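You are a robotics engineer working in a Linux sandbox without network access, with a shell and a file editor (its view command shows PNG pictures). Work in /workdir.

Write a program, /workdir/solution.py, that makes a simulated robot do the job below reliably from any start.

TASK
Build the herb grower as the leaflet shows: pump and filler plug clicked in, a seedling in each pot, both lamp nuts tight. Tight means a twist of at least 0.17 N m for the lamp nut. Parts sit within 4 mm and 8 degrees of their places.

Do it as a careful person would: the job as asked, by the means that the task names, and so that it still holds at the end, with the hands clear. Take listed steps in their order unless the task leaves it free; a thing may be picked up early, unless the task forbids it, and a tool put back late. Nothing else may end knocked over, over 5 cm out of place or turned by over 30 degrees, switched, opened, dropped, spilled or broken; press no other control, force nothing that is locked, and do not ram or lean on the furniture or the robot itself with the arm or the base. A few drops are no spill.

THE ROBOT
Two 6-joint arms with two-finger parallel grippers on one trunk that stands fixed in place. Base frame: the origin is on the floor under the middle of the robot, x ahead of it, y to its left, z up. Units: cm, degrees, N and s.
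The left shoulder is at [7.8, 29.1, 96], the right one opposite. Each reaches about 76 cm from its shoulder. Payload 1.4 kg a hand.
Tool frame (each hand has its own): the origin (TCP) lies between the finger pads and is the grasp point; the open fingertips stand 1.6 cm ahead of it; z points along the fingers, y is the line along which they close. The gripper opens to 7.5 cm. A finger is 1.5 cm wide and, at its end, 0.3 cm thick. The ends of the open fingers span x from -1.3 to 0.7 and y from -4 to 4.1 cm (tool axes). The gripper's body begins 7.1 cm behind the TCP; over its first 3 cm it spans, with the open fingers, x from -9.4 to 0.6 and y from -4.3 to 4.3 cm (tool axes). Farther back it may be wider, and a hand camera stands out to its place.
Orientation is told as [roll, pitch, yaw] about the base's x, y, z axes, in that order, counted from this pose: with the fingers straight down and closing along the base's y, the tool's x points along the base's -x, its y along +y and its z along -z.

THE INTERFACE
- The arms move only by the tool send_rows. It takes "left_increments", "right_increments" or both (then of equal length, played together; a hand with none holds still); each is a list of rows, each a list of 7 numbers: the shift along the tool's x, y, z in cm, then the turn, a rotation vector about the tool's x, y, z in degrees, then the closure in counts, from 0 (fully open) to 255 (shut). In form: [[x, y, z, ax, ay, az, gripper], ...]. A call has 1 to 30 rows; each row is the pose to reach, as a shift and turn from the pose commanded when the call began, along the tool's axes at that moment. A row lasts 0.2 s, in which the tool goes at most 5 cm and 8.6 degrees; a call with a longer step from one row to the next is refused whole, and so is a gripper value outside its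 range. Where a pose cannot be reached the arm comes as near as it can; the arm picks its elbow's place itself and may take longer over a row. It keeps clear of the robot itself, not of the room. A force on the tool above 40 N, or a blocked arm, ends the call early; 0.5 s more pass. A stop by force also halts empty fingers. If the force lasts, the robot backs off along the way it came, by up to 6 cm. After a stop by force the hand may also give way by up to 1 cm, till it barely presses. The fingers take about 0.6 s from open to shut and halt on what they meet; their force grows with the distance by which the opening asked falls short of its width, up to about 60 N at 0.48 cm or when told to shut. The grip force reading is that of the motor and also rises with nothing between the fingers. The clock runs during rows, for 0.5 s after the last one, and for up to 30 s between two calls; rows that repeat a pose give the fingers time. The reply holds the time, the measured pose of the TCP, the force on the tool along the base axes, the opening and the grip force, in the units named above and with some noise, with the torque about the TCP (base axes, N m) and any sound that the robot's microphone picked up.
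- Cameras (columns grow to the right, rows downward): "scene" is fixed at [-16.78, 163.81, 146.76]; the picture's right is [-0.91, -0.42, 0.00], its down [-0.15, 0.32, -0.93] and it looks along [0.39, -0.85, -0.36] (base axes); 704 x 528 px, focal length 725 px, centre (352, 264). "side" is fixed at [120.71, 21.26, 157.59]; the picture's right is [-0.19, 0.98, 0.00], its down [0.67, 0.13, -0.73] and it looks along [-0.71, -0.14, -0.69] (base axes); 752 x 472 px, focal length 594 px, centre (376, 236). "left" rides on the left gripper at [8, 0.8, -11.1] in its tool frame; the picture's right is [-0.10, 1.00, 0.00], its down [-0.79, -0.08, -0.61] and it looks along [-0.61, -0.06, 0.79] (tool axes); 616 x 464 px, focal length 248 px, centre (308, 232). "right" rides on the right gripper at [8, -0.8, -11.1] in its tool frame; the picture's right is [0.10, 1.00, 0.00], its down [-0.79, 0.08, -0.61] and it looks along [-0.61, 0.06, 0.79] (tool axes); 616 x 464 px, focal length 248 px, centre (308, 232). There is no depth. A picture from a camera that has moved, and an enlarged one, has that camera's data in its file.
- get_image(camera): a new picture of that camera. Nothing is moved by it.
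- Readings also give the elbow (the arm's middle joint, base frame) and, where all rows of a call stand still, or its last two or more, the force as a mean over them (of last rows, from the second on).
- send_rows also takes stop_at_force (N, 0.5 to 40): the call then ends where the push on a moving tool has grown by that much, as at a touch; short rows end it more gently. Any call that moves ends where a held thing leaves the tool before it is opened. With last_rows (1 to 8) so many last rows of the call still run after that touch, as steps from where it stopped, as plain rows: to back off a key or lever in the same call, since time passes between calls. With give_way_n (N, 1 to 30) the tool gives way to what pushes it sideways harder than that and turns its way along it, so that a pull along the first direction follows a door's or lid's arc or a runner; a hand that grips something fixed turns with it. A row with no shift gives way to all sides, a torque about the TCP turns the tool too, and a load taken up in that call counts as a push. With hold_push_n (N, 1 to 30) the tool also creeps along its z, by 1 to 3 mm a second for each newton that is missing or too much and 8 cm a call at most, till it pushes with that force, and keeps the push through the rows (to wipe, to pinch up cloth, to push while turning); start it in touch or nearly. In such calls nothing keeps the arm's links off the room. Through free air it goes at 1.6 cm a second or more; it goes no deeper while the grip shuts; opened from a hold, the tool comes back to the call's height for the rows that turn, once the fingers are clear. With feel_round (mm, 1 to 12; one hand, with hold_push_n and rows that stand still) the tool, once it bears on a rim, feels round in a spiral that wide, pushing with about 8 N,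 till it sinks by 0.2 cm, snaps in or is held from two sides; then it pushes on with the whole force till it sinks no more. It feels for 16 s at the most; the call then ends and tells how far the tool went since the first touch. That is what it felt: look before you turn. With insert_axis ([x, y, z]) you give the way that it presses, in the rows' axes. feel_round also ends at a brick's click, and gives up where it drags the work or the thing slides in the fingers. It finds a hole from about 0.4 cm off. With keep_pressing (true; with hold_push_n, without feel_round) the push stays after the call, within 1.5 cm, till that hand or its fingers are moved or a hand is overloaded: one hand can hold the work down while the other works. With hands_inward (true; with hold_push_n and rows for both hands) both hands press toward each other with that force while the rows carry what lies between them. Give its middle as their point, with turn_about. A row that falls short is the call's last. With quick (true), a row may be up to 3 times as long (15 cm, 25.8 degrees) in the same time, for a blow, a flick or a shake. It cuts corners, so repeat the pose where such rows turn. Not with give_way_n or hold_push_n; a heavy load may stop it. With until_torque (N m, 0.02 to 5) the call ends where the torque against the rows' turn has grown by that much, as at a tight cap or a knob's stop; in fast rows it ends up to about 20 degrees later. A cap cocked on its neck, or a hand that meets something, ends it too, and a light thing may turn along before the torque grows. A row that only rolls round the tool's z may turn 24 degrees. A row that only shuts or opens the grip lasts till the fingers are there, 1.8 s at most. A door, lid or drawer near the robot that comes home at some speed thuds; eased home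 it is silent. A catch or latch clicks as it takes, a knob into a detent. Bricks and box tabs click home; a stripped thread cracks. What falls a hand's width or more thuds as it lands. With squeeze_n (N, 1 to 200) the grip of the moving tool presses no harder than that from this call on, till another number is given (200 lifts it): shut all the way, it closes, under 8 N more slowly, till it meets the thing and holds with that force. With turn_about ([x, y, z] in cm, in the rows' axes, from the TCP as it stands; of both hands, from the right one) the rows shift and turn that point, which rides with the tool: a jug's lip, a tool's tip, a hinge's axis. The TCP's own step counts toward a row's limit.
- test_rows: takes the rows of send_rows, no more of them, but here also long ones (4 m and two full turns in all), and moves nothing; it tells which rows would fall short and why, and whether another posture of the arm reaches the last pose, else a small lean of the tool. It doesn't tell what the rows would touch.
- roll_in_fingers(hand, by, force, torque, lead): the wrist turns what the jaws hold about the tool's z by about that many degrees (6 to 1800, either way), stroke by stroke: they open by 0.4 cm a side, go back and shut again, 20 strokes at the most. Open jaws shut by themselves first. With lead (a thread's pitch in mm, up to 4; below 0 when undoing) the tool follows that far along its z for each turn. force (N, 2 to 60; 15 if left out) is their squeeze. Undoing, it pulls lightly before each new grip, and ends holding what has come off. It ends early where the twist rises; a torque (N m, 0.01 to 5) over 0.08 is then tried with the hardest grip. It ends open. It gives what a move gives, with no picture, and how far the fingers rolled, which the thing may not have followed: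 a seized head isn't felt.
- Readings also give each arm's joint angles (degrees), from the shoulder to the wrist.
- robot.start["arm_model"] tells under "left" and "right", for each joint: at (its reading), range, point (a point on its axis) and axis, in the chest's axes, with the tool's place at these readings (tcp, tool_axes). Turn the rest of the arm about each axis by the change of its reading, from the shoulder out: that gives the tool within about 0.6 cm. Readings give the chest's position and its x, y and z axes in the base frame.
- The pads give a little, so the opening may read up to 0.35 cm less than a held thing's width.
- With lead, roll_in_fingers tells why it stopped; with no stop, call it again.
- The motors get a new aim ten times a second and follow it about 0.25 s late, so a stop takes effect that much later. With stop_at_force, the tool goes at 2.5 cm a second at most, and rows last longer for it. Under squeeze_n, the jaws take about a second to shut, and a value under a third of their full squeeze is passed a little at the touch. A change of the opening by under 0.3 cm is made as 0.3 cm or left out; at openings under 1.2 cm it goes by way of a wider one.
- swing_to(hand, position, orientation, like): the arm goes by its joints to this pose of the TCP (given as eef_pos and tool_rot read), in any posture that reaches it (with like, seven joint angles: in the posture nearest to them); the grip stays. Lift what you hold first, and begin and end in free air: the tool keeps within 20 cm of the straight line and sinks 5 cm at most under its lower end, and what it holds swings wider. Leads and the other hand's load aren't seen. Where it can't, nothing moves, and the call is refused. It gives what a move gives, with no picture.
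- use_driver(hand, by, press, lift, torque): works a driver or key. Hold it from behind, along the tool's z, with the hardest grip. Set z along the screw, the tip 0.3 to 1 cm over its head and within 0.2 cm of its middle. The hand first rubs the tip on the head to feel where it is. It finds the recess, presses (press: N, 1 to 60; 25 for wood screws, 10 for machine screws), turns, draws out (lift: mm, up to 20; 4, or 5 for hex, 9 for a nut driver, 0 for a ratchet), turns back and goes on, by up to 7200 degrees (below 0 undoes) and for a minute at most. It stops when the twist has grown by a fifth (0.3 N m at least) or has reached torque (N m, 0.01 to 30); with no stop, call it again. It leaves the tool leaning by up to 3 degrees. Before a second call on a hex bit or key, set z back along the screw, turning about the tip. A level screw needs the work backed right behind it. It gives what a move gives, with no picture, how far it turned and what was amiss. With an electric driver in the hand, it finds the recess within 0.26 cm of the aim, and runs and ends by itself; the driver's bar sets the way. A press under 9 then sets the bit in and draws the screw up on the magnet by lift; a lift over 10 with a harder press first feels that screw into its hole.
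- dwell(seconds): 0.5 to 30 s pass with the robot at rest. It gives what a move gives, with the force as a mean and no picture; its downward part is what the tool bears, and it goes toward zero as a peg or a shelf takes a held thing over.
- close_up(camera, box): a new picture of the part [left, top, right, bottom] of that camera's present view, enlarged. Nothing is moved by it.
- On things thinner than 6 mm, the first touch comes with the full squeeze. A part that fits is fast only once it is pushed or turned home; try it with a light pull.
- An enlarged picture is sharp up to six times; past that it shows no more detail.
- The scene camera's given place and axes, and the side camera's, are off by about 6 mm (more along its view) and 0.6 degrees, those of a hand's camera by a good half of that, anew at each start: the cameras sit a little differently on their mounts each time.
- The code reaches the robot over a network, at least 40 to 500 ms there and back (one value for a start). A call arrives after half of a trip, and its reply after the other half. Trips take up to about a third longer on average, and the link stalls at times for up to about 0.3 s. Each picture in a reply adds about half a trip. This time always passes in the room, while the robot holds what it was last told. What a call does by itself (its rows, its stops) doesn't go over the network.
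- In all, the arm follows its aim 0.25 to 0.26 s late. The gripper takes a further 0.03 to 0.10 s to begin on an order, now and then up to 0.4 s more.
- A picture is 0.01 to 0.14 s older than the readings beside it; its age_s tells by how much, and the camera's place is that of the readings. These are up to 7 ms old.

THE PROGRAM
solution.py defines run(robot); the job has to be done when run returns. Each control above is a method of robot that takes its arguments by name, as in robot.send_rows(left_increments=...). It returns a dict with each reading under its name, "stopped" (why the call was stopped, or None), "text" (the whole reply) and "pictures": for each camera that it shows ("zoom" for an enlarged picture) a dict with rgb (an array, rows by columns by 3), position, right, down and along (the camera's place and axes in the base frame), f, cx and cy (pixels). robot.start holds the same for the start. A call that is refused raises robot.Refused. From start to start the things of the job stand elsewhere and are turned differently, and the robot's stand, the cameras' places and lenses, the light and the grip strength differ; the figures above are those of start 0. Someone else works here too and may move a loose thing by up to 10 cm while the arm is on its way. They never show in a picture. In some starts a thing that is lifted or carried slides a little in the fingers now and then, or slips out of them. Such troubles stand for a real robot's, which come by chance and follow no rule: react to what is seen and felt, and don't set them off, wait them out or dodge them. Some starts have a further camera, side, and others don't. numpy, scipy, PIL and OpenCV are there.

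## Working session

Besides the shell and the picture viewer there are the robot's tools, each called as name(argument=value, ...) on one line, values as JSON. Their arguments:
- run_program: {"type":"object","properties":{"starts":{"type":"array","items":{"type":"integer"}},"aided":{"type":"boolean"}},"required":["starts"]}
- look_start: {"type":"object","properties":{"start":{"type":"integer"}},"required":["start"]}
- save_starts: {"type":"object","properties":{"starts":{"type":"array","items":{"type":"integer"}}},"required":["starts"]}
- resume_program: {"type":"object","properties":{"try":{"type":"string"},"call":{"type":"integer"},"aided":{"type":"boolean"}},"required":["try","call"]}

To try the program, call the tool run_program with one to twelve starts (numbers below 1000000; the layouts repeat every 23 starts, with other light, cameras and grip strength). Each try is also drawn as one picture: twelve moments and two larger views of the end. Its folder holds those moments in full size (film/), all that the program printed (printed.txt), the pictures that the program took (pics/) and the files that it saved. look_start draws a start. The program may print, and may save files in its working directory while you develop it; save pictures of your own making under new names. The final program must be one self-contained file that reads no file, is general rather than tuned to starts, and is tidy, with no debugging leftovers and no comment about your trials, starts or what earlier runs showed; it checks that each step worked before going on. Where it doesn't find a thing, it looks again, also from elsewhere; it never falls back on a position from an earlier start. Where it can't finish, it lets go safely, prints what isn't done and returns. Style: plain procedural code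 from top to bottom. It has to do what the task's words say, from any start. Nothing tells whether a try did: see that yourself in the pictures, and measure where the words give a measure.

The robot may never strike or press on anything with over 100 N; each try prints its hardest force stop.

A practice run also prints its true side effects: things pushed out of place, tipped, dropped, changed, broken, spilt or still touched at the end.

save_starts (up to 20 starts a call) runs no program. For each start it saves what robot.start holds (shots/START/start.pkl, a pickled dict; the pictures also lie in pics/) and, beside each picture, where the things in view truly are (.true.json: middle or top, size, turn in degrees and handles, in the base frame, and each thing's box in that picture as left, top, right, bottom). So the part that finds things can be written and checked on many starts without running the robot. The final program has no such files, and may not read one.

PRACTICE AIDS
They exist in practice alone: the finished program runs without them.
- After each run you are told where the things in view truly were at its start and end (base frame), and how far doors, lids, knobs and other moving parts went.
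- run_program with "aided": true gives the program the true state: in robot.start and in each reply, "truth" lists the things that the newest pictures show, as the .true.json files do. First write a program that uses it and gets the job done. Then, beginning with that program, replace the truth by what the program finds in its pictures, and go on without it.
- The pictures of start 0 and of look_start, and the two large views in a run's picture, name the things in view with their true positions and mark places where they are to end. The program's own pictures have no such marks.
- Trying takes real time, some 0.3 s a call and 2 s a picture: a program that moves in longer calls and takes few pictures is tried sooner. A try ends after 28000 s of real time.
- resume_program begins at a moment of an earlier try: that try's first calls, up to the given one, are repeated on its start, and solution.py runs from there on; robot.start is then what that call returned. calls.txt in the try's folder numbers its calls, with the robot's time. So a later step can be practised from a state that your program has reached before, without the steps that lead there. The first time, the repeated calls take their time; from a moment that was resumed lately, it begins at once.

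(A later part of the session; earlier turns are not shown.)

```bash
cd /workdir && cat src/seat.py src/job.py
```

```text
# ---------------------------------------------------------------- putting parts on their seats

def dip(hand, poses):
    """Rise to the first of some poses and come down through the rest, each joint from the same side every time."""
    path = path_through(hand, [led(hand, T) for T in poses])
    wound = path[0] + np.where(path[0] > path[-1] - 0.02, STICKING, -STICKING)
    follow(hand, [wound] * 3 + path)
    return miss_of(hand, poses[-1])


def find_mouth(hand, key, host, mouth, turned):
    """Tap a point of the load round the mouth of its seat, a point of the host, and yield each time it drops in.

    `turned` gives the load's rotation for each height of that point over the mouth. Where a part drops in by little,
    the height of the rim is first felt beside the mouth. Then, or if the load is hardly seen or the first taps fail,
    the other hand's camera comes to look crosswise."""
    arm, body = ARMS[hand], ARMS[hand]["load"]
    shallow = body["kind"] in ("pump", "plug", "nut")

    def poses(heights, aside):
        return [pose(apply(host["T"], mouth) + aside + h * UP, turned(h)) @ pose(-key) @ inv(arm["grasp"]) for h in heights]

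    def tap(aside):
        """Touch down beside the mouth's middle and bear on it. Gives the height reached."""
        dip(hand, poses([1.2, 0.8, 0.5, 0.3, 0.15, 0], aside))
        astray = apply(body["T"], key) - apply(host["T"], mouth) - aside
        path = path_through(hand, [led(hand, T) for T in poses([-0.15, -0.3] if shallow else [-0.2, -0.4, -0.65], aside)])
        follow(hand, path + [path[-1] + bearing(hand, path[-1], apply(body["T"], key), -force * UP) for force in (1, 2)])
        say(' peck', aside[:2], 'touch', astray + aside, 'landed', apply(body["T"], key) - apply(host["T"], mouth), arm["force"])  # DEV
        arm["lead"][:2] -= 0.7 * astray[:2]
        return apply(body["T"], key)[2] - apply(host["T"], mouth)[2]

    def look_crosswise():
        side = np.sign(across @ (ARM_BASE[other_of(hand)] - arm["T"][:3, 3]))
        say('crosswise', across)  # DEV
        return any(aim(other_of(hand), apply(host["T"], mouth), distance, side * across + 0.6 * UP) for distance in (27, 40, 55))
    glide(hand, *poses([1.6], 0))
    across = unit(arm["T"][:3, 1] * [1, 1, 0])
    along, crosswise = np.cross(UP, across), False
    for first in range(0, 20, 4):
        for _ in range(3):
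            if shallow or first or body["seen"] < 30:
                crosswise = crosswise or look_crosswise()
            before = arm["grasp"]
            arm["lead"] += np.clip(dip(hand, poses([1.6, 1.2, 0.9, 0.7, 0.55, 0.4], 0)), -1, 1) * [1, 1, 0, 1, 1, 1]
            measure(hand, np.vstack([apply(host["T"], mouth), apply(body["T"], key) if key.any() else arm["T"][:3, 3]]), host)
            steady = max(np.divide(gap(before @ pose(key), arm["grasp"] @ pose(key)), (0.3, 2.5))) < 1
            if steady and (crosswise or body["seen"] >= 30):
                break
        dropped = max(tap(0.5 * across), -0.22) - 0.18 if shallow else -0.55
        spiral = [math.sqrt(count) * (count > first) * (0.13 * math.cos(2.4 * count) * along + 0.07 * math.sin(2.4 * count) * across)
                  for count in range(first, first + 4)]
        if any(tap(aside) < dropped for aside in spiral):
            park(other_of(hand))
            crosswise = False
            yield
    raise Trouble("the %s doesn't go into its seat" % body["kind"])


def lowered(hand, seat):
    """The tool's pose with its load let straight down to the height of a seat."""
    return shifted(ARMS[hand]["T"], (seat[2, 3] - ARMS[hand]["load"]["T"][2, 3]) * UP)


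def entries(hand, host, seat):
    """Yield the tool's pose with its load right down, each time the load's foot has been got into its seat."""
    mouth = seat[:3, 3] + DEPTHS[ARMS[hand]["load"]["kind"]] * UP
    for _ in find_mouth(hand, np.zeros(3), host, mouth, lambda h: (host["T"] @ seat)[:3, :3]):
        yield lowered(hand, host["T"] @ seat)


def insert(hand, host, seat):
    """Put a load into a close seat and push it down."""
    body, seat = ARMS[hand]["load"], offer(hand, seat, host)
    for T in entries(hand, host, seat):
        ARMS[hand]["lead"] /= 2
        glide(hand, T, 0.4)
        press(hand, T, body["T"][:3, 3], 7)
        if miss_of(hand, T)[2] > -0.3:
            break
    let_go(hand, rise_of(body["kind"], True), True)
    return seat


def clicks(hand, T, point):
    """Press ever harder on a point from a tool pose, and tell whether a click has been heard."""
    for force in (12, 22, 32):
        with contextlib.suppress(Trouble):
            press(hand, T, point, force)
        if JOB["clicked"]:
            return True
    return False


def snap_in(hand, host, seat):
    """Put the pump or the plug into its seat and press till it clicks: as it is held, or else with the fingertips on its top."""
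    arm, body = ARMS[hand], ARMS[hand]["load"]
    kind, seat, JOB["clicked"] = body["kind"], offer(hand, seat, host), False
    for T in itertools.islice(entries(hand, host, seat), 2):
        if clicks(hand, T, body["T"][:3, 3]):
            break
    let_go(hand, rise_of(kind, True), True)
    if not JOB["clicked"]:
        set_fingers(hand, 1.3)
        top, tips = apply(host["T"] @ seat, TOPS[kind] * UP), apply(arm["T"], TIP + PAD * UP)
        T = shifted(arm["T"], top - [*tips[:2, :2].mean(0), tips[:, 2].min()])
        home_in(hand, shifted(T, 0.9 * UP), 0.12)
        glide(hand, T, 0.3)
        clicks(hand, T, top)
        lift(hand, 4)
    if not JOB["clicked"]:
        body["square"] = False
        raise Trouble("the %s doesn't click in" % kind)
    body["fast"] = True
    return seat


def drop_in(hand, host, seat):
    """Lower a tapering load most of the way into its seat, and let it settle there."""
    arm, kind = ARMS[hand], ARMS[hand]["load"]["kind"]
    above = offer(hand, shifted(seat, FALLS[kind] * UP), host)
    deeper = GRIPS[kind][0][1] - apply(inv(arm["grasp"]), TIP + PAD * UP)[:, 2].min()
    T = shifted(host["T"] @ above @ inv(arm["grasp"]), np.clip(deeper, -0.4, 1.0) * UP)
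    home_in(hand, shifted(T, (DEPTHS[kind] - FALLS[kind] + 0.4) * UP), 0.15)
    miss = glide(hand, T, 0.5)
    say('down', miss, ARMS[hand]["force"])  # DEV
    if miss[2] < -1.2:
        raise Trouble("the %s has met the rim of its seat" % kind)
    if miss[2] < -0.5:
        glide(hand, shifted(T, 0.5 * miss[:3]))
    set_fingers(hand, opening_for(kind, True))
    if arm["width"] < opening_for(kind, True) - 0.3:
        shut_on(hand, kind)
        lift(hand, 0.8)
    let_go(hand, 4, True)
    return shifted(above, -FALLS[kind] * UP)


def leaning(tank, seat):
    """The pose in which the bar is let go: a little above its seat and leant toward the robot, which eases the reach."""
    return seat @ pose(0.4 * UP, turn([8 * np.sign(tank["T"][:2, 1] @ tank["T"][:2, 3]), 0, 0]))


def hang_bar(hand, tank, seat):
    """Thread the bar onto the stud next to the hand, with its other end raised, and then onto the other stud."""
    arm, tip = ARMS[hand], 17.15 * UP
    held = offer(hand, leaning(tank, seat), tank)
    keys = sorted(np.outer(SOCKETS, [1, 0, 0]), key=lambda key: np.linalg.norm(apply(arm["grasp"], key)))
    posts = [min(of_kind("post"), key=lambda post: math.dist(middle_of(post), apply(tank["T"] @ held, key))) for key in keys]

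    def pitched(rise):
        return (tank["T"] @ held)[:3, :3] @ turn([0, -np.degrees(rise / (2 * keys[1][0])), 0])
    next(find_mouth(hand, keys[0], posts[0], tip, lambda h: pitched(2.2)))
    keep('first stud')  # DEV
    for _ in itertools.islice(find_mouth(hand, keys[1], posts[1], tip, lambda h: pitched(h + 1.2)), 3):
        measure(hand, corners_of(arm["load"]), tank)
        say('threaded', apply(arm["load"]["T"], keys)[:, 2] - apply(posts[1]["T"], tip)[2])  # DEV
        if apply(arm["load"]["T"], keys)[:, 2].max() < apply(posts[1]["T"], tip)[2] - 0.7:
            break
    else:
        raise Trouble("the bar isn't on both studs")
    say('down', glide(hand, lowered(hand, tank["T"] @ held), 0.4), arm["force"])  # DEV
    glide(hand, lowered(hand, tank["T"] @ held), 0.4)
    let_go(hand, 4, True)
    return seat @ pose(R=turn([0, 0, 180 * (held[0, 0] < 0)]))


def check_seat(body, host, seat):
    """See that a part sits on its seat, or has clicked into it, and count it in with the grower. Else it counts as loose or lost."""
    body.pop("seat", None)
    body["T"] = host["T"] @ seat
    middle, views = middle_of(body), []
    for toward in (None, [-0.5, 0.4, 1], [-0.5, -0.4, 1]):
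        hand = nearer_hand(middle)
        if toward is None:
            views += look(HANDS, corners_of(body), 2.5)
        else:
            park(other_of(hand))
            views += look([hand], corners_of(body), 2.5) if aim(hand, middle + 2 * UP, 25, toward) else []
        track_grower(views)
        body["T"] = host["T"] @ seat
        refit(views, [alone(body, 0.2, 0.2, 0.15, 3, 3, 2), whole_grower()])
        off = inv(host["T"] @ seat) @ body["T"]
        shift = apply(off, body["shape"]["middle"]) - body["shape"]["middle"]
        say('seat', body["kind"], shift, turn_of(off))  # DEV
        upright = angle(off[:3, 2], UP) < 2.5 + 14 / body["shape"]["radius"]
        if "fast" in body or (body["match"] > 0.45 and np.hypot(*shift[:2]) < 0.45 and shift[2] < 0.22 and upright):
            body["T"] = host["T"] @ seat @ pose(shift * [0.7, 0.7, 0] * ("fast" not in body), turn(turn_of(off) * UP))
            body["seat"] = inv(of_kind("tank")[0]["T"]) @ body["T"]
            return body
    lose(body)
    if views:
        admit(identify(views, [dict(body, T=host["T"] @ seat)], ALL_NUDGES), views, 0.55)
    say('unseated', missing([body["kind"]]), truly(JOB["scene"][-1]))  # DEV
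    raise Trouble("the %s doesn't sit on its seat" % body["kind"])


# ---------------------------------------------------------------- screwing the nuts on

PITCH, THREAD = 0.1, 0.6  # a nut's way in a turn, and from the start of the thread down to the bar
SNUG, TIGHT = 0.17, 0.4  # twists as they are read, with the joints' friction in them


def arc_of(hand, centre, grasp):
    """The widest turn, clockwise from a first heading to a last, that a hand can make about a nut on its stud."""
    headings = np.arange(0, 360, 5)
    tools = np.array([pose(centre, turn(heading * UP)) for heading in headings]) @ inv(grasp)
    world = world_for(hand, *of_kind("nut", "post"))
    free = [np.all(leeway(q) > [8, 8, 14, 12, 12, 12]) and room_at(hand, q, 3.8, world) > 0.3 for q in joints_for(hand, tools)]
    runs = [list(run) for fits, run in itertools.groupby(range(2 * len(free)), lambda i: free[i % len(free)]) if fits]
    widest = max(runs + [[0]], key=len)
    return 5 * widest[-1], 5 * widest[0]


def swing(hand, centre, grasp, first, last, push=0.0, step=17.0):
    """A path that turns a hand about a nut's axis while it bears down on it."""
    headings = np.linspace(first, last, math.ceil(abs(last - first) / step) + 1)
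    return [q + bearing(hand, q, centre, -push * UP)
            for q in path_through(hand, [pose(centre, turn(heading * UP)) @ inv(grasp) for heading in headings])]


def stroke(hand, width, path, squeeze=200):
    """Open or shut the fingers, then follow a path briskly."""
    ARMS[hand]["counts"] = counts_for(width)
    send({hand: [ARMS[hand]["command"]] + commands_for(hand, path)}, quick=True, squeeze_n=squeeze)


def start_nut(hand, post, seat):
    """Set a nut on its stud, from a heading at which the two cameras see it crosswise, and give it the first turn."""
    arm, nut = ARMS[hand], ARMS[hand]["load"]
    offer(hand, seat, post)
    mouth = seat[:3, 3] + DEPTHS["nut"] * UP
    first, last = arc_of(hand, apply(post["T"], mouth + 1.2 * UP), arm["grasp"])
    if first - last < 50:
        raise Trouble("the nut can't be turned as it is held")
    watched = unit((middle_of(post) - chain(other_of(hand), parked(other_of(hand)))[0][:3, 3]) * [1, 1, 0])
    first = max(range(first, last + 49, -5), key=lambda heading: min(abs(turn(heading * UP) @ arm["grasp"][1, :3] @ watched), 0.7))
    go(hand, *path_through(hand, [pose(apply(post["T"], mouth + 1.6 * UP), turn(first * UP)) @ inv(arm["grasp"])]))
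    next(find_mouth(hand, np.zeros(3), post, mouth, lambda h: turn(first * UP)))
    centre = nut["T"][:3, 3].copy()
    press(hand, arm["T"], centre, 6)
    follow(hand, swing(hand, centre, arm["grasp"], first, last, 3, 8))
    say('started', first - last, nut["T"][:3, 3] - centre, arm["force"], arm["moment"])  # DEV
    follow(hand, swing(hand, centre, arm["grasp"], last, last))
    let_go(hand, 2, True)
    return shifted(seat, THREAD * UP)


def tighten(hand, centre, grasp, first):
    """Turn a nut on by small steps with the hardest grip. Tells whether it got tight, and the heading reached."""
    shut_on(hand, "nut")
    twists = [0]
    for heading in np.arange(first, first - 50, -2.5):
        follow(hand, swing(hand, centre, grasp, heading, heading))
        twists.append(ARMS[hand]["moment"][2])
        say('  twist', first - heading, ARMS[hand]["moment"], ARMS[hand]["force"], miss_of(hand, pose(centre, turn(heading * UP)) @ inv(grasp)))  # DEV
        if min(twists[-2:]) > TIGHT or np.mean(twists[-7:]) > 0.85 * TIGHT:
            return True, heading
        if max(twists[-2:]) < SNUG and heading < first - 20:
            break
    return False, heading


def screw_down(nut, post, seat):
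    """Run a started nut down with a grip so light that it slips when the nut is snug, then tighten it."""
    centre = middle_of(nut) - 0.42 * UP
    options = [(hand, inv(hold)) for hand in HANDS for hold, cost in zip(*grasps_of("nut"))
               if not cost and 0.4 < hold[0, 2] < 0.8 and hold[2, 2] < 0]
    hand, grasp = max(options, key=lambda option: np.subtract(*arc_of(option[0], centre, option[1])))
    arm, (first, last) = ARMS[hand], arc_of(hand, centre, grasp)
    say('arc', hand, first, last, inv(grasp)[:3, 2])  # DEV
    heading, turned = (first + last) / 2, 0

    def height():
        return nut["T"][2, 3] - (post["T"] @ seat)[2, 3]

    def swing_back(start):
        """Open the fingers and take them back to a heading, raised so that they can't catch on the bar's edge."""
        stroke(hand, 3.8, swing(hand, centre + 0.6 * UP, grasp, heading, start) + swing(hand, centre, grasp, start, start))
    park(other_of(hand))
    hover(hand, pose(centre, turn(heading * UP)) @ inv(grasp), 2.5, 3.8)
    for count in itertools.count():
        if count % 5 == 0:
            views = look(HANDS, corners_of(nut), 4)
            track_grower(views)
            refit(views, [alone(nut, 0.15, 0.15, 0.1, 0.5, 0.5, 0.5)])
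            centre[:2] = middle_of(nut)[:2]
            say('nut height', (inv(post["T"] @ seat) @ nut["T"])[:3, 3], 'centre', centre)  # DEV
            if turned > 1400 and height() > THREAD - 0.1:
                del nut["seat"]
                nut["square"] = False
                raise Trouble("the nut hasn't caught its thread")
            glide(hand, pose(centre + 0.6 * UP, turn(heading * UP)) @ inv(grasp))
        swing_back(first)
        turning = swing(hand, centre, grasp, first, last, 3 if height() > THREAD - 0.12 else 1)
        stroke(hand, WIDTHS["nut"] - 1, turning + swing(hand, centre, grasp, last, last), 9)
        heading, turned = last, turned + first - last
        say('turned', turned, miss_of(hand, pose(centre, turn(last * UP)) @ inv(grasp)), arm["force"], arm["moment"], arm["width"])  # DEV
        if not grips(hand, "nut") or turned > 1.6 * 360 * THREAD / PITCH:
            set_fingers(hand, 3.8)
            lift(hand, 2.5)
            check_seat(nut, *of_kind("tank"), nut["seat"])
            raise Trouble("the nut doesn't run down its stud")
        sunk = min(PITCH * (first - last) / 360, centre[2] - (post["T"] @ seat)[2, 3] - 0.18)
        centre[2] -= sunk
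        nut.update(T=shifted(nut["T"], -sunk * UP), seat=shifted(nut["seat"], -sunk * UP))
        if arm["moment"][2] > SNUG or sunk < 0.9 * PITCH * (first - last) / 360:
            start = min(first, (first + last) / 2 + 15)
            swing_back(start)
            tight, heading = tighten(hand, centre, grasp, start)
            if tight:
                break
        if count % 5 == 4:
            set_fingers(hand, 3.8)
    set_fingers(hand, 3.8)
    lift(hand, 2.5)
    if height() > 0.35:
        raise Trouble("the nut has jammed above the bar")
    nut["fast"] = True


# ---------------------------------------------------------------- getting to know the table

def find_ground(views):
    points = calibrate(views)
    note(JOB["reply"])
    table = find_table(views, points)
    JOB["scene"] = of_kind("trunk") + [table, find_board(points, table)]
    learn_gains(views, JOB["wood"], WOOD_RGB, 35)
    JOB["scene"] += find_fittings(views)


def look_at(spot, toward=UP):
    """A view of a spot from about a direction, in a list that is empty if there is none to be had."""
    hand = nearer_hand(spot)
    with contextlib.suppress(Trouble):
        park(other_of(hand))
    return [take(hand)] if aim(hand, spot, 23, toward) else []


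def sweep(count):
    """Views of spots that zigzag along the mat."""
    spots = [(x, 8 * (-1) ** i - 3, JOB["mat"] + 5) for i, x in enumerate(np.linspace(-46, 46, count))]
    return [view for spot in apply(of_kind("mat")[0]["T"], spots) for view in look_at(spot)]


def get_to_know():
    """Learn the arms' faults and find everything, by a look round and then closer looks all over the mat."""
    views = survey()
    find_ground(views)
    JOB["scene"].append(dict(of_kind("mat")[0], kind="unknown", shape=shape(solid(block(60, 25, JOB["mat"], JOB["mat"] + 7)))))
    views += sweep(14)
    find_ground(views)
    find_parts(views)
    if missing(COUNTS):
        views += sweep(11)
        find_parts(views)
    if missing(["tank"]):
        raise Trouble("the tank can't be found")
    of_kind("tank")[0].update(seat=pose(), fast=True)
    for hand in HANDS:
        face_tank(hand)
        with contextlib.suppress(Trouble):
            park(hand)
    say('found', *['\n   %s m%.2f w%.2f %d %s' % (b["kind"], b["match"], b["weakest"], b["square"], truly(b, JOB["robot"].start.get("truth"))) for b in of_kind(*COUNTS)])  # DEV


def circle(place):
    """Views from several sides of the table under a place, and of the place itself if it is high above it."""
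    spots = [np.r_[place[:2], JOB["mat"] + 5]] * 4 + [place] * 2 * int(place[2] > JOB["mat"] + 12)
    return [view for i, spot in enumerate(spots) for view in look_at(spot, 1.8 * UP + turn([0, 0, 90 * i + 35 * JOB["attempt"]])[0])]


def look_for(kind):
    """Look for a missing part: round the place where it was lost, which the arms keep clear of, then all over the mat."""
    wanted, views = len(missing([kind])), []
    lost = JOB["lost"].get(kind, *of_kind("tank"))
    ghost = dict(kind="unknown", shape=lost["shape"], T=lost["T"])
    for wider in (False, True):
        if len(missing([kind])) == wanted:
            JOB["scene"].append(ghost)
            try:
                views += sweep(9 + JOB["attempt"] % 4) if wider else circle(middle_of(lost))
            finally:
                forget(ghost)
            find_parts(views)
        if len(missing([kind])) == wanted:
            find_fallen(views, kind, middle_of(lost))
    say('looked', len(views), 'missing', missing(COUNTS), JOB["scene"][-1]["kind"], truly(JOB["scene"][-1]))  # DEV
    if all("seat" in body for body in of_kind(kind)):
        raise Trouble("the %s can't be found" % kind)


def find_grower(tank):
    """Find the grower after it has been moved, by fitting it from many poses round its last one."""
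    for hand in HANDS:
        park(hand)
    last, results, views = tank["T"], [], look(JOB["lenses"], corners_of(tank), 13)
    for x, y, yaw in itertools.product(range(-8, 9, 4), range(-8, 9, 4), (-20, 0, 20)):
        tank["T"] = last @ pose([x, y, 0], turn(yaw * UP))
        refit(views, [whole_grower(20)], (3, 1.8, 1, 0.5, 0.25), True)
        results.append((sum(body["seen"] * body["weakest"] for body in grower()), tank["T"]))
    say('grower', *['%d %s' % (r[0], r[1][:2, 3]) for r in sorted(results, key=lambda r: -r[0])[:12]])  # DEV
    tank["T"] = max(results, key=lambda result: result[0])[1]
    refit(views, [whole_grower()])
    if has_moved():
        tank["T"] = last
        whole_grower()
        raise Trouble("the tank can't be found")
    for hand in HANDS:
        face_tank(hand)


def watch_grower():
    """See that the grower stands where it did, and that no part has come off it."""
    tank = of_kind("tank")[0]
    views = look(HANDS, np.vstack([corners_of(body) for body in grower()]), 3)
    track_grower(views)
    refit(views, [whole_grower()], (0.3, 0.15))
    say('WATCH', *['%s %d %.2f %.2f |' % (b["kind"], b["seen"], b["match"], b["weakest"]) for b in grower()])  # DEV
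    if has_moved():
        find_grower(tank)
        return
    for body in [body for body in grower() if is_gone(body) and "fast" not in body]:
        check_seat(body, tank, body["seat"])


# ---------------------------------------------------------------- the job

# The leaflet's steps: the part, the part that takes it, its places along that part, its height on it and how it is put.
STEPS = (("pump", "tank", (0,), 0.77, snap_in), ("deck", "tank", (0,), 5.3, insert), ("plug", "deck", (0,), 2.47, snap_in),
         ("pot", "deck", POT_HOLES, -2.15, drop_in), ("seedling", "pot", (0,), 0.33, drop_in),
         ("post", "tank", SOCKETS, 2.4, insert), ("bar", "tank", (0,), 17.35, hang_bar), ("nut", "post", (0,), 16.23, start_nut))


def part_on(kind, host, seat):
    """The part that has been put on a seat, or an empty one."""
    return next((body for body in of_kind(kind) if "seat" in body and gap(body["T"], host["T"] @ seat)[0] < 2), {})


def is_done(body):
    """Whether a part is on its seat and, if it is a nut, tight."""
    return "seat" in body and (body["kind"] != "nut" or "fast" in body)


def steps_left():
    """What is still to be done on the parts that are in place, in order. Of like seats, the farthest from their parts come first."""
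    steps = []
    for kind, host_kind, places, height, put in STEPS:
        source = np.mean([middle_of(body) for body in of_kind(kind, "tank")], axis=0)
        seats = [(host, pose([x, 0, height])) for host in of_kind(host_kind) if "seat" in host for x in places]
        seats.sort(key=lambda pair: -math.dist((pair[0]["T"] @ pair[1])[:3, 3], source))
        steps += [(kind, host, seat, put) for host, seat in seats if not is_done(part_on(kind, host, seat))]
    return steps


def recover():
    """Take stock after a trouble and draw the hands back."""
    for hand, arm in ARMS.items():
        if arm["load"]:
            ask("dwell", seconds=1)
            if not grips(hand, arm["load"]["kind"]):
                lose(arm["load"])
                let_go(hand, 0, False)
        elif arm["counts"] > counts_for(arm["width"] - 0.5):
            set_fingers(hand, arm["width"] + 1.4)
        if room_at(hand, arm["true"], arm["width"], world_for(hand), carried_by(hand)) < 2.5:
            lift(hand, 4)


def empty_hands(kept_kind=None):
    for hand, arm in ARMS.items():
        if arm["load"] and arm["load"]["kind"] != kept_kind:
            set_down_anywhere(hand)


def seat_part(kind, host, seat, put):
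    """Fetch a part, put it on its seat and check it there. One that is still held is set down and taken anew every other time."""
    empty_hands(kind if JOB["attempt"] % 2 else None)
    hand = next((hand for hand in HANDS if ARMS[hand]["load"]), None)
    if not hand:
        if missing([kind]):
            look_for(kind)
            for body in of_kind(kind) if kind not in ("pump", "plug") else ():
                place = shifted(seat, np.clip((inv(host["T"] @ seat) @ body["T"])[2, 3], 0, THREAD * (kind == "nut")) * UP)
                if "seat" not in body and gap(body["T"], host["T"] @ place)[0] < 0.6 and body["T"][2, 2] > 0.98:
                    return check_seat(body, host, place)
        if kind == "post":
            clear_site(host)
        hand = bring(kind, host["T"] @ (leaning(host, seat) if kind == "bar" else seat))
    keep('holding ' + kind)  # DEV
    JOB["tries"][hand] += 1
    return check_seat(ARMS[hand]["load"], host, put(hand, host, seat))


def build():
    """Go through the steps, trying again after whatever goes wrong."""
    for _ in range(60):
        try:
            keep('STEP')  # DEV
            if JOB["attempt"]:
                recover()
            watch_grower()
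            if not steps_left():
                return
            kind, host, seat, put = steps_left()[0]
            body = part_on(kind, host, seat) or seat_part(kind, host, seat, put)
            if kind == "nut":
                screw_down(body, host, seat)
            begin_step()
        except (Trouble, JOB["robot"].Refused) as trouble:
            say('TROUBLE', trouble)  # DEV
            print("Trouble:", trouble)
            JOB["attempt"] += 1
            if JOB["attempt"] == 8:
                raise
    raise Trouble("parts keep coming off")


def run(robot):
    resumed(robot)  # DEV
    begin(robot)
    try:
        get_to_know()
        build()
    except (Trouble, robot.Refused) as trouble:
        undone = [kind for kind, *_ in STEPS if sum(map(is_done, of_kind(kind))) < COUNTS[kind]]
        print("Not done: %s, because %s." % (", ".join(undone), trouble))
    for action, *arguments in ((recover,), (empty_hands,), (park, "left"), (park, "right")):
        with contextlib.suppress(Trouble, robot.Refused):
            action(*arguments)
    say('END', len(steps_left())); final_truth()  # DEV
```

```bash
cd /workdir && cat src/find.py src/fit.py src/ground.py
```

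```text
# ---------------------------------------------------------------- finding the parts

LOOK_ALIKES = (("tank",), ("deck",), ("bar",), ("plug",), ("nut",), ("pot", "pump", "seedling"), ("post",))
ALL_NUDGES = np.vstack([np.zeros(6), np.eye(6), -np.eye(6)])
LEVEL_NUDGES = ALL_NUDGES[~ALL_NUDGES[:, 2:5].any(1)]


def resting(kind, x, y, floor, tilt, yaw):
    """A part with its middle over a place, its axis tilted toward a direction and its lowest point on a floor."""
    form, R = SHAPES[kind], turn([0, 0, yaw]) @ turn([0, tilt, 0])
    middle = R @ form["middle"]
    return dict(kind=kind, shape=form, T=pose([x - middle[0], y - middle[1], floor - (form["points"] @ R[2]).min()], R))


def colour_map(views, z, known):
    """For each cell of the map at a height, how far the views agree on each colour there, leaving out known solids."""
    total = np.zeros((*MAP_SIZE, OTHER + 1), np.float32)
    for view in views:
        shown = np.float32(~view["hidden"])
        for pixels, depth in (project(view, points) for points in known):
            if depth.max() > 1:
                cv2.fillConvexPoly(shown, cv2.convexHull(np.int32(np.round(pixels[depth > 1]))), 0)
        rgb, weight = from_above(view, view["smooth"], z), from_above(view, cv2.erode(shown, None), z) * sharpness(view, z)
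        total[weight > 0.1] += colours_of(rgb[weight > 0.1] * view["gain"]) * weight[weight > 0.1, None]
    return total / (total[..., OTHER:] + 0.2)


def likely_places(kind, colours):
    """Places and directions at which a colour map looks most like a part from above."""
    size = int(SHAPES[kind]["radius"] / CELL) + 8
    cells = (np.indices((2 * size + 1,) * 2).reshape(2, -1).T - size) * CELL
    rays = unit(np.c_[cells, np.full(len(cells), -500)])
    best, yaws = np.zeros(MAP_SIZE, np.float32), np.zeros(MAP_SIZE)
    for yaw in range(0, 180, 4) if size > 25 else (0,):
        seen = cast(500 * UP, rays, [resting(kind, 0, 0, 0, RESTS[kind][0], yaw)])[2].reshape(2 * size + 1, -1)
        inside = seen != OTHER
        around = ndimage.binary_dilation(inside, iterations=7) & ~ndimage.binary_dilation(inside, iterations=2)
        score = sum(cv2.filter2D(colours[..., colour] ** 2, -1, (seen == colour) / inside.sum() - around / around.sum())
                    for colour in np.unique(seen[inside]))
        yaws[score > best] = yaw
        best = np.maximum(best, score)
    peaks = (best == ndimage.maximum_filter(best, 13)) & (best > 0.12) & JOB["on table"]
    return np.c_[MAP[peaks], yaws[peaks]][np.argsort(-best[peaks])]


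def best_views(views, point, count=6):
    """The nearest views that show a point."""
    def shows(view):
        pixel, depth = project(view, point)
        return in_picture(view, pixel, depth, 10) and not view["hidden"][int(pixel[1]), int(pixel[0])]
    return sorted(filter(shows, views), key=lambda view: np.linalg.norm(view["eye"]["T"][:3, 3] - point) / view["f"])[:count]


def patches_of(views, point, radius, scene):
    """Bundles of sight lines round a point, with the colours seen and what the known things explain of them."""
    patches = []
    spacing = max(0.3, radius / 25)
    for view in views:
        origin = view["eye"]["T"][:3, 3]
        across = np.linalg.svd([point - origin])[2][1:]
        grid = np.mgrid[-radius:radius:spacing, -radius:radius:spacing].reshape(2, -1).T
        points = point + grid[np.linalg.norm(grid, axis=1) < radius] @ across
        pixels, depth = project(view, points)
        u, v = np.clip(np.round(pixels), 0, view["size"] - 1).astype(int).T
        keep = in_picture(view, pixels, depth) & ~view["hidden"][v, u]
        rays, suits = unit(points[keep] - origin), colours_of(view["smooth"][v[keep], u[keep]] * view["gain"])
        suits[:, OTHER] = 0.5
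        depth, _, colour = cast(origin, rays, scene)
        patches.append(dict(origin=origin, rays=rays, suits=suits, depth=depth, area=spacing ** 2 / len(views),
                            explained=suits[np.arange(len(rays)), colour]))
    return patches


def likeness(body, patches):
    """How much more of the patches a body would explain, and how much of them it would cover, in cm2."""
    gain, area = 0.0, 0.0
    for patch in patches:
        depth, _, colour = cast(patch["origin"], patch["rays"], [body])
        k = np.flatnonzero(depth < patch["depth"])
        gain += (patch["suits"][k, colour[k]] - patch["explained"][k]).sum() * patch["area"]
        area += len(k) * patch["area"]
    return gain, area


def identify(views, guesses, nudges):
    """The part that best explains what the views show at one place, from guesses that are nudged about and fitted."""
    radius = max(guess["shape"]["radius"] for guess in guesses)
    patches = patches_of(views, np.mean([middle_of(guess) for guess in guesses], axis=0), radius + 2, JOB["scene"])
    tried = []
    for guess in sorted(guesses, key=lambda guess: -likeness(guess, patches)[0]):
        if len(tried) < 5 and all(other["kind"] != guess["kind"] or angle(other["T"][:3, 2], guess["T"][:3, 2]) > 40
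                                  for other in tried):
            for step in (1.0, 1.0, 0.7, 0.5, 0.3) * (len(nudges) // 6):
                nudged = [shifted(about(middle_of(guess), by[3:] * 40 / radius) @ guess["T"], by[:3]) for by in step * nudges]
                guess["T"] = max(nudged, key=lambda T: likeness(dict(guess, T=T), patches)[0])
            tried.append(fitted(guess, views, patches))
    best = max(tried, key=merit)
    if best["kind"] in ("pump", "post", "plug"):
        tried.append(fitted(dict(best, T=best["T"] @ about(best["shape"]["middle"] - 0.25 * UP, [180, 0, 0])), views, patches))
    print('     ',middle_of(best),len(views),*['%s %d g%.1f s%.2f m%.2f|'%(g['kind'],angle(g['T'][:3,2],UP),g['gain'],g['gain']/(g['area']+.01),g['match']) for g in sorted(tried,key=merit)[::-1][:3]])  # DEV
    return max(tried, key=merit)


def fitted(guess, views, patches):
    tilting = 40 / max(guess["shape"]["radius"], 2)
    fit(views, [alone(guess, 1.5, 1.5, 0.7, tilting, tilting, 30)], JOB["scene"], (1.0, 0.7, 0.4, 0.25), True)
    guess["gain"], guess["area"] = likeness(guess, patches)
    return guess


def merit(guess):
    return guess["gain"] * (0.3 + guess["match"])


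def admit(body, views, least):
    """Add a part to the scene if it fits well enough, set squarely on its floor if it fits about as well that way."""
    if body["match"] > least and body["gain"] > 0.3 + 0.3 * body["area"]:
        kind, T, middle = body["kind"], body["T"], middle_of(body)
        tilt = min((tilt for tilt in RESTS[kind] if tilt != 45), key=lambda tilt: abs(tilt - angle(T[:3, 2], UP)))
        yaw = np.degrees(np.arctan2(*T[1::-1, 2 if tilt % 180 else 0]))
        square = min((resting(kind, *middle[:2], JOB["table"] + floor, tilt, yaw) for floor in (0, 0.9, 1.7)),
                     key=lambda one: math.dist(middle_of(one), middle))
        fit(views, [alone(square, 0.5, 0.5, 0.02, 0.02, 0.02, 10)], JOB["scene"], (0.5, 0.25), True)
        apart = max(math.dist(middle_of(square), middle), angle(square["T"][:3, 2], T[:3, 2]) / 20)
        body["square"] = apart < (1 if square["match"] > body["match"] - 0.08 else 0.35)
        if SYMMETRY.get(kind, 180) < 90:
            body["T"] = pose(T[:3, 3], turn(np.degrees(np.arctan2(*T[1::-1, 2])) * UP) @ turn([0, angle(T[:3, 2], UP), 0]))
        JOB["scene"].append(dict(body, T=square["T"]) if body["square"] else body)


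def of_kind(*kinds):
    return [body for body in JOB["scene"] if body["kind"] in kinds]


def missing(kinds):
    return [kind for kind in kinds for _ in range(COUNTS[kind] - len(of_kind(kind)))]


def find_parts(views):
    """Add to the scene those missing parts that the views show lying free, the plainest first."""
    for kinds, least in itertools.product(LOOK_ALIKES, (0.72, 0.6, 0.45)):
        if not missing(kinds):
            continue
        z = JOB["table"] + HEIGHTS[kinds[0]]
        known = [apply(body["T"], body["shape"]["skin"]) for body in of_kind(*COUNTS, "board")]
        for x, y, yaw in likely_places(kinds[0], colour_map(views, z, known))[:len(missing(kinds)) + 3]:
            near = best_views(views, np.array([x, y, z]))
            guesses = [resting(kind, x, y, JOB["table"] + floor, tilt, yaw + spin) for kind in sorted(set(missing(kinds)))
                       for tilt in RESTS[kind] for floor in ((0.5, 1.6) if kind == "post" else (0.1, 0.9))
                       for spin in (range(0, 360, 180 if kind == "post" else 30) if tilt % 180 else (0,))]
            if guesses and len(near) > 1:
                admit(identify(near, guesses, LEVEL_NUDGES), near, least)


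def find_fallen(views, kind, place):
    """Add to the scene a part that lies anyhow near a place, on or in other things: there the views show its colour unexplained."""
    form = SHAPES[kind]
    points = np.mgrid[-20:20:0.8, -20:20:0.8, 0.6:23:0.8].reshape(3, -1).T + [*place[:2], JOB["table"]]
    room = clearances(points, JOB["scene"], 5)
    points = points[(room > 0.2) & (room < min(form["radius"] + 1, 5))]
    votes, voters = np.zeros(len(points)), np.full(len(points), 0.5)
    for view in views:
        origin, (pixels, depth) = view["eye"]["T"][:3, 3], project(view, points)
        u, v = np.clip(np.round(pixels), 0, view["size"] - 1).astype(int).T
        met, _, colour = cast(origin, unit(points - origin), JOB["scene"])
        suits = colours_of(view["smooth"][v, u] * view["gain"])
        shown = in_picture(view, pixels, depth) & ~view["hidden"][v, u] & (met > np.linalg.norm(points - origin, axis=1))
        votes += shown * suits[:, form["solids"][0]["colour"]] * (1 - 0.6 * suits[np.arange(len(points)), colour])
        voters += shown
    votes /= voters
    wanted = len(missing([kind]))
    for _ in range(3):
        if len(missing([kind])) < wanted or np.sum(votes > 0.5) < 3:
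            return
        cloud = points[votes > max(0.5, 0.75 * votes.max())]
        cloud = cloud[max(KDTree(cloud).query_ball_point(cloud, form["radius"]), key=len)]
        middle = cloud.mean(0)
        yaw = np.degrees(np.arctan2(*np.linalg.svd(cloud - middle, full_matrices=False)[2][0, 1::-1]))
        turns = [turn([0, 0, yaw + spin]) @ turn([0, tilt, 0]) for tilt in (0, 40, 65, 90, 115, 140, 180)
                 for spin in (range(0, 360, 30) if tilt % 180 else (0,))]
        near = best_views(views, middle)
        if len(near) > 1:
            admit(identify(near, [dict(kind=kind, shape=form, T=pose(middle, R) @ pose(-form["middle"])) for R in turns], ALL_NUDGES), near, 0.5)
        votes[np.linalg.norm(points - middle, axis=1) < form["radius"] + 1] = 0


def forget(body):
    JOB["scene"] = [other for other in JOB["scene"] if other is not body]


# ---------------------------------------------------------------- fitting shapes to pictures

CONTRASTS = np.array([[0.33, 0.7, -0.35], [0.33, -0.7, -0.35], [0.33, 0.0, 0.7]], np.float32)
SWELL = 0.04  # how much fatter or thinner than its shape a thing may look


def outline(body, view, scene):
    """Points on the edges of a body that a view should show, with the colours expected on both sides.

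    A face that is seen nearly edge on mirrors the room, so no colour is expected of it."""
    origin = view["eye"]["T"][:3, 3]
    eye = apply(inv(body["T"]), origin)
    a, b, left, right = body["shape"]["edges"].transpose(1, 0, 2)
    sees_left, sees_right = ((eye - a) * left).sum(1) > 0, ((eye - a) * right).sum(1) > 0
    shown = (sees_left != sees_right) | (sees_left & ((left * right).sum(1) < 0.5))
    a, b = a[shown], b[shown]
    sight = (a + b) / 2 - eye
    end_on = np.clip(2 * np.linalg.norm(np.cross(unit(sight), unit(b - a)), axis=1), 0.02, 1)
    spacing = np.maximum(4 * np.linalg.norm(sight, axis=1) / view["f"] / end_on, 0.05 + body["shape"]["radius"] / 80)
    local, which = along_edges(a, b, spacing)
    points = apply(body["T"], local)
    pixels, depth = project(view, points)
    keep = in_picture(view, pixels, depth)
    if keep.sum() < 6:
        return None
    local, points, pixels, depth, which = local[keep], points[keep], pixels[keep], depth[keep], which[keep]
    tangent = unit(project(view, points + 0.01 * unit(b - a)[which] @ body["T"][:3, :3].T)[0] - pixels)
    normal = tangent[:, ::-1] * [1, -1]
    scale = view["f"] / depth
    aside = np.maximum(1.2, 0.05 * scale)[:, None] * normal
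    bodies = [body] + [other for other in scene if other is not body] + view["arms"]
    met, who, colour = [v.reshape(5, -1) for v in
                        cast(origin, rays_of(view, np.vstack([pixels + k * aside for k in (0, -1, 1, -3, 3)])), bodies)]
    distance = np.linalg.norm(points - origin, axis=1)
    covered = (who > 0) & (met < distance - 0.3) & (who >= len(bodies) - len(view["arms"]))
    keep = (met[0] > distance - 0.15) & ~covered.any(0) & (who[1:3] == 0).any(0)
    keep &= (colour[1] != colour[2]) | ~np.isin(colour[1], (BLACK, BROWN))
    colour[1:3][(who[1:3] == who[3:]) & (np.abs(met[1:3] - met[3:]) * scale > 7 * np.linalg.norm(aside, axis=1))] = OTHER
    if keep.sum() < 6:
        return None
    return dict(body=body, view=view, local=local[keep], pixels=pixels[keep], normal=normal[keep], scale=scale[keep],
                colours=colour[1:3, keep].T, outward=(who[1, keep] == 0) * 1.0 - (who[2, keep] == 0))


def search_edges(line, reach):
    """Look across an outline, `reach` cm to either side, for the three likeliest edges at each point."""
    step = np.maximum(0.6, reach * line["scale"] / 14)
    steps = np.arange(-17, 18)
    across = line["pixels"][:, None] + (step[:, None] * steps)[..., None] * line["normal"][:, None]
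    sideways = (line["normal"][:, ::-1] * [1, -1] * np.maximum(1.2, 0.04 * line["scale"])[:, None])[:, None]
    rgb = sum(sample(line["view"]["smooth"], across + k * sideways) * line["view"]["gain"] for k in (-1, 0, 1)) / 3
    slope = np.linalg.norm((rgb[:, 2:] - rgb[:, :-2]) @ CONTRASTS, axis=2)
    before, here, after = slope[:, 1:-3], slope[:, 2:-2], slope[:, 3:-1]
    place = (steps[3:-3] + np.clip(0.5 * (after - before) / np.maximum(2 * here - before - after, 1e-3), -0.5, 0.5))
    place *= step[:, None]
    score = here ** 2 / (here ** 2 + 12.0 ** 2) * (here >= before) * (here > after) * (here > 4)
    score *= np.abs(place) < (reach * line["scale"] + 2)[:, None]
    suits = np.take_along_axis(colours_of(rgb), line["colours"][:, None], 2)
    unknown = line["colours"] == OTHER
    suits -= 0.7 * suits[..., ::-1] * (unknown > unknown[:, ::-1])[:, None]
    score *= (0.15 + 0.85 * suits[:, :-6, 0]) * (0.15 + 0.85 * suits[:, 6:, 1])
    best = np.argsort(-score, axis=1)[:, :3]
    line["found"], line["score"] = np.take_along_axis(place, best, 1), np.take_along_axis(score, best, 1)


def alone(body, *doubt):
    """A group of one body, with its doubt told about its middle."""
    return [body], doubt, pose(middle_of(body))


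def fit(views, groups, scene, reaches=(0.6, 0.25, 0.1), steady=False):
    """Move bodies, and within their doubt the cameras, till the outlines lie on the edges in the pictures.

    A group holds bodies that move as one, how far they may be from where they are believed to be, in cm and degrees,
    and the frame in which that is told. Each body is given the number of its outline points in view, the share of
    them that found an edge, and that share for the direction in which it is least."""
    eyes = {id(view["eye"]): view["eye"] for view in views}.values()
    bodies = [body for group in groups for body in group[0]]
    groups = groups + [([eye], (1e-3, 1e-3) if steady else eye["doubt"], eye["T"]) for eye in eyes]
    pivots = [frame[:3, 3].copy() for _, _, frame in groups]
    number = {id(thing): i for i, group in enumerate(groups) for thing in group[0]}
    firmness = block_diag(*[frame[:3, :3] / half ** 2 @ frame[:3, :3].T for _, doubt, frame in groups
                            for half in np.repeat(doubt, 6 // len(doubt)).reshape(2, 3)])
    slots, moved = np.arange(len(firmness)).reshape(-1, 6), np.zeros(len(firmness))
    lines = []
    for reach in reaches:
        lines = [line for view in views for body in bodies for line in [outline(body, view, scene)] if line]
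        for line in lines:
            search_edges(line, reach)
        for width in np.array([0.7, 0.5, 0.35, 0.25, 0.2]) * reach:
            H, g = firmness.copy(), -firmness @ moved
            for line in lines:
                body, view = line["body"], line["view"]
                C = view["eye"]["T"]
                points = apply(body["T"], line["local"])
                pixels, depth = project(view, points)
                misses = line["found"] - ((pixels - line["pixels"]) * line["normal"]).sum(1)[:, None]
                trust = line["score"] / (1 + misses ** 2 / (1 + (1.5 * width * line["scale"][:, None]) ** 2)) ** 2
                pick = np.arange(len(trust)), trust.argmax(1)
                noise = np.hypot(0.6, 0.03 * line["scale"])
                line["off"] = np.where(line["score"][pick] > 0.08, np.abs(misses[pick]) / noise, np.inf)
                weight = trust[pick] / noise ** 2 / (3 + len(noise) / (10 * body["shape"]["radius"]))
                pull = np.c_[view["f"] * line["normal"], -((pixels - view["centre"]) * line["normal"]).sum(1)]
                pull = line["pull"] = pull / np.maximum(depth, 1)[:, None] @ C[:3, :3].T
                i, j = number[id(body)], number[id(view["eye"])]
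                J = np.c_[pull, np.radians(np.cross(points - pivots[i], pull)), -pull, -np.radians(np.cross(points - pivots[j], pull))]
                k, swell = np.r_[slots[i], slots[j]], SWELL * line["outward"] * line["scale"]
                weighed = (J - np.outer(swell, swell * weight @ J) / (1 + swell * weight @ swell)) * weight[:, None]
                H[np.ix_(k, k)] += weighed.T @ J
                g[k] += weighed.T @ misses[pick]
            change = np.linalg.solve(H, g)
            moved += change
            for group, pivot, step in zip(groups, pivots, change.reshape(-1, 6)):
                for thing in group[0]:
                    thing["T"] = shifted(about(pivot, step[3:]) @ thing["T"], step[:3])
                pivot += step[:3]
    for body in bodies:
        off = np.concatenate([line["off"] for line in lines if line["body"] is body] + [[np.inf]])
        pull = unit(np.vstack([line["pull"] for line in lines if line["body"] is body] + [UP]))
        near = off < 3.5
        shares = np.linalg.eigvals(np.linalg.solve(pull.T @ pull + np.eye(3), pull[near].T @ pull[near] + near.mean() * np.eye(3)))
        body.update(seen=len(off) - 1, match=np.mean(off < 2), weakest=shares.real.min())
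    return lines


# ---------------------------------------------------------------- the table

WOOD_RGB, MAT_RGB = np.array([193.0, 161.0, 108.0]), np.array([145.0, 133.0, 101.0])
CELL = 0.3
MAP_CORNER, MAP_SIZE = np.array([-15.0, -96.0]), (370, 640)
MAP = np.stack(np.indices(MAP_SIZE), axis=2) * CELL + MAP_CORNER


def from_above(view, image, z):
    """A picture laid onto the map of the level plane at a height."""
    lens = np.array([[view["f"], 0, view["centre"][0]], [0, view["f"], view["centre"][1]], [0, 0, 1]])
    H = lens @ inv(view["eye"]["T"])[:3] @ np.array([[0, CELL, MAP_CORNER[0]], [CELL, 0, MAP_CORNER[1]], [0, 0, z], [0, 0, 1]])
    return cv2.warpPerspective(image, H, MAP_SIZE[::-1], flags=cv2.INTER_LINEAR | cv2.WARP_INVERSE_MAP)


def sharpness(view, z):
    """How well a view would show each cell of the map, from 0 to 1."""
    C = view["eye"]["T"]
    depth = (MAP - C[:2, 3]) @ C[:2, 2] + (z - C[2, 3]) * C[2, 2]
    return np.float32((depth > 5) / np.maximum(7 * depth / view["f"], 1) ** 2)


def relief(views, heights):
    """For each cell of the map: the height at which the views agree best about the grain there, and how well."""
    grains, weights = [], []
    for view in views:
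        weights.append(from_above(view, np.float32(~view["hidden"]), np.mean(heights)) * sharpness(view, np.mean(heights)))
        grey = np.log(view["rgb"].mean(2, dtype=np.float32) + 8)
        grain = cv2.GaussianBlur(grey, (0, 0), 0.9) - cv2.GaussianBlur(grey, (0, 0), 3)
        grains.append(np.int16(1000 * grain / np.sqrt(cv2.GaussianBlur(grain ** 2, (0, 0), 3) + 1e-5) * ~view["hidden"]))
    best, level = np.zeros(MAP_SIZE, np.float32), np.zeros(MAP_SIZE)
    for z in heights:
        total, squares = 0, 0
        for view, grain, weight in zip(views, grains, weights):
            laid = from_above(view, grain, z) * weight / 1000
            total, squares = total + laid, squares + laid ** 2
        agreement = cv2.blur(total ** 2 - squares, (9, 9))
        level[agreement > best] = z
        best = np.maximum(best, agreement)
    return level, best / (cv2.blur(sum(weights) ** 2 - sum(weight ** 2 for weight in weights), (9, 9)) + 2)


def main_plane(points, thickness, suits):
    """The plane that most points lie in, among those whose upward normal suits: a point, that normal and the points."""
    chance = np.random.default_rng(0)
    best = np.zeros(len(points), bool)
    for a, b, c in points[chance.integers(len(points), size=(3000, 3))]:
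        normal = unit(np.cross(b - a, c - a))
        if normal @ normal > 0.5 and suits(normal * np.sign(normal[2])):
            best = max(best, np.abs((points - a) @ normal) < thickness, key=np.count_nonzero)
    for _ in range(4):
        middle = points[best].mean(0)
        normal = np.linalg.svd(points[best] - middle, full_matrices=False)[2][2]
        best = np.abs((points - middle) @ normal) < thickness
    return middle, normal * np.sign(normal[2]), points[best]


def crowded(points, radius, count):
    return points[KDTree(points).query_ball_point(points, radius, return_length=True) > count]


def find_table(views, points):
    """Find the table top by its grain."""
    near = points[(np.linalg.norm(points[:, :2], axis=1) < 100) & (points[:, 2] > 50), 2]
    lowest = min(z for z in near if np.mean(np.abs(near - z) < 1.5) > 0.05)
    level, agreement = relief(views, lowest + np.arange(-4.5, 3.5, 0.2))
    grained = np.dstack([MAP, level])[::3, ::3][agreement[::3, ::3] > 0.3]
    middle, _, top = main_plane(grained, 0.2, lambda normal: normal[2] > 0.999)
    JOB.update(table=middle[2], wood=crowded(top, 6, 30))
    rim = cv2.boxPoints(cv2.minAreaRect(np.float32(JOB["wood"][:, :2])))
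    table = dict(kind="table", shape=shape(solid([(x, y, middle[2] - d) for x, y in rim for d in (0, 3)], WOOD)), T=pose())
    JOB["on table"] = off_by([table], middle[2]) < 4
    return table


def find_board(points, table):
    """The board that holds the leaflet: the largest steep face over the table, with what stands behind it."""
    over = clearances(points * [1, 1, 0] + JOB["table"] * UP, [table]) < 1
    middle, normal, face = main_plane(points[over & (points[:, 2] > JOB["table"] + 3)], 0.3, lambda normal: normal[2] < 0.8)
    along = unit(np.cross(UP, normal))
    rising = np.cross(normal, along) / np.cross(normal, along)[2]
    ends = (face - middle) @ along
    corners = np.array([middle + end * along + (z - middle[2]) * rising
                        for end in (ends.min() - 2.5, ends.max() + 2.5) for z in (JOB["table"], face[:, 2].max() + 4)])
    JOB["square"] = np.array([along, np.cross(UP, along), UP]).T
    return dict(kind="board", shape=shape(solid(np.vstack([corners, corners - 15 * normal * [1, 1, 0]]), WHITE)), T=pose())


def find_slab(views, kind, half_x, half_y, low, high, warmer, allowed):
    """A slab that lies square to the board, found by being warmer or cooler in colour than what is round it."""
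    total, weights = np.zeros(MAP_SIZE, np.float32), 1e-3
    for view in views:
        rgb = from_above(view, view["smooth"], high) * view["gain"]
        weight = from_above(view, np.float32(~view["hidden"]), high) * sharpness(view, high) ** 2
        total += np.clip(np.log((rgb[..., 0] + 12) / (rgb[..., 1] + 12)), 0.06, 0.25) * weight
        weights += weight
    size = int((half_x + half_y) / CELL) + 5
    cells = (np.stack(np.indices((2 * size + 1,) * 2), axis=2) - size) * CELL @ JOB["square"][:2, :2]
    outside = (np.abs(cells) - [half_x, half_y]).max(2)
    inner, outer = (outside > -0.8) & (outside < 0), (outside > 0) & (outside < 0.8)
    score = cv2.filter2D(total / weights, -1, warmer * (inner / inner.sum() - outer / outer.sum())) * allowed
    x, y = MAP.reshape(-1, 2)[score.argmax()]
    return dict(kind=kind, shape=shape(solid(block(half_x, half_y, low, high), WOOD)), T=pose([x, y, 0], JOB["square"]))


def off_by(bodies, z, most=5.0):
    """For each cell of the map at a height, the distance to some bodies."""
    return clearances(np.dstack([MAP, np.full(MAP_SIZE, z)]).reshape(-1, 3), bodies, most).reshape(MAP_SIZE)


def find_fittings(views):
    """The mat, and on it the seedlings' rack and the two sticks that the posts lie on."""
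    top = JOB["mat"] = JOB["table"] + 0.9
    found = [find_slab(views, "mat", 42, 16, top - 3, top, -1, JOB["on table"])]
    inside = ndimage.binary_erosion(off_by(found, top - 0.5) < 0, iterations=10)
    learn_gains(views, np.c_[MAP[inside], np.full(inside.sum(), top)][::7], MAT_RGB, 50)
    found.append(find_slab(views, "rack", 11.2, 2.3, top - 1, top + 1.5, 1, inside))
    for _ in range(2):
        found.append(find_slab(views, "stick", 5.6, 0.45, top - 1, top + 0.8, 1, inside & (off_by(found[1:], top) > 2.5)))
    return found


def learn_gains(views, points, colour, percentile):
    """Set each camera's gains so that a surface has its known colour."""
    for camera in {view["camera"] for view in views}:
        seen = [colour[None]]
        for view in (view for view in views if view["camera"] == camera):
            pixels, depth = project(view, points)
            u, v = pixels[in_picture(view, pixels, depth)].astype(int).T
            rgb = view["rgb"][v, u]
            seen.append(rgb[~view["hidden"][v, u] & (rgb[:, 0] > 1.1 * rgb[:, 2] + 8)])
        JOB["lenses"][camera]["gain"][:] = colour / np.percentile(np.vstack(seen), percentile, axis=0)
        print('   gain',camera,JOB["lenses"][camera]["gain"])  # DEV
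```

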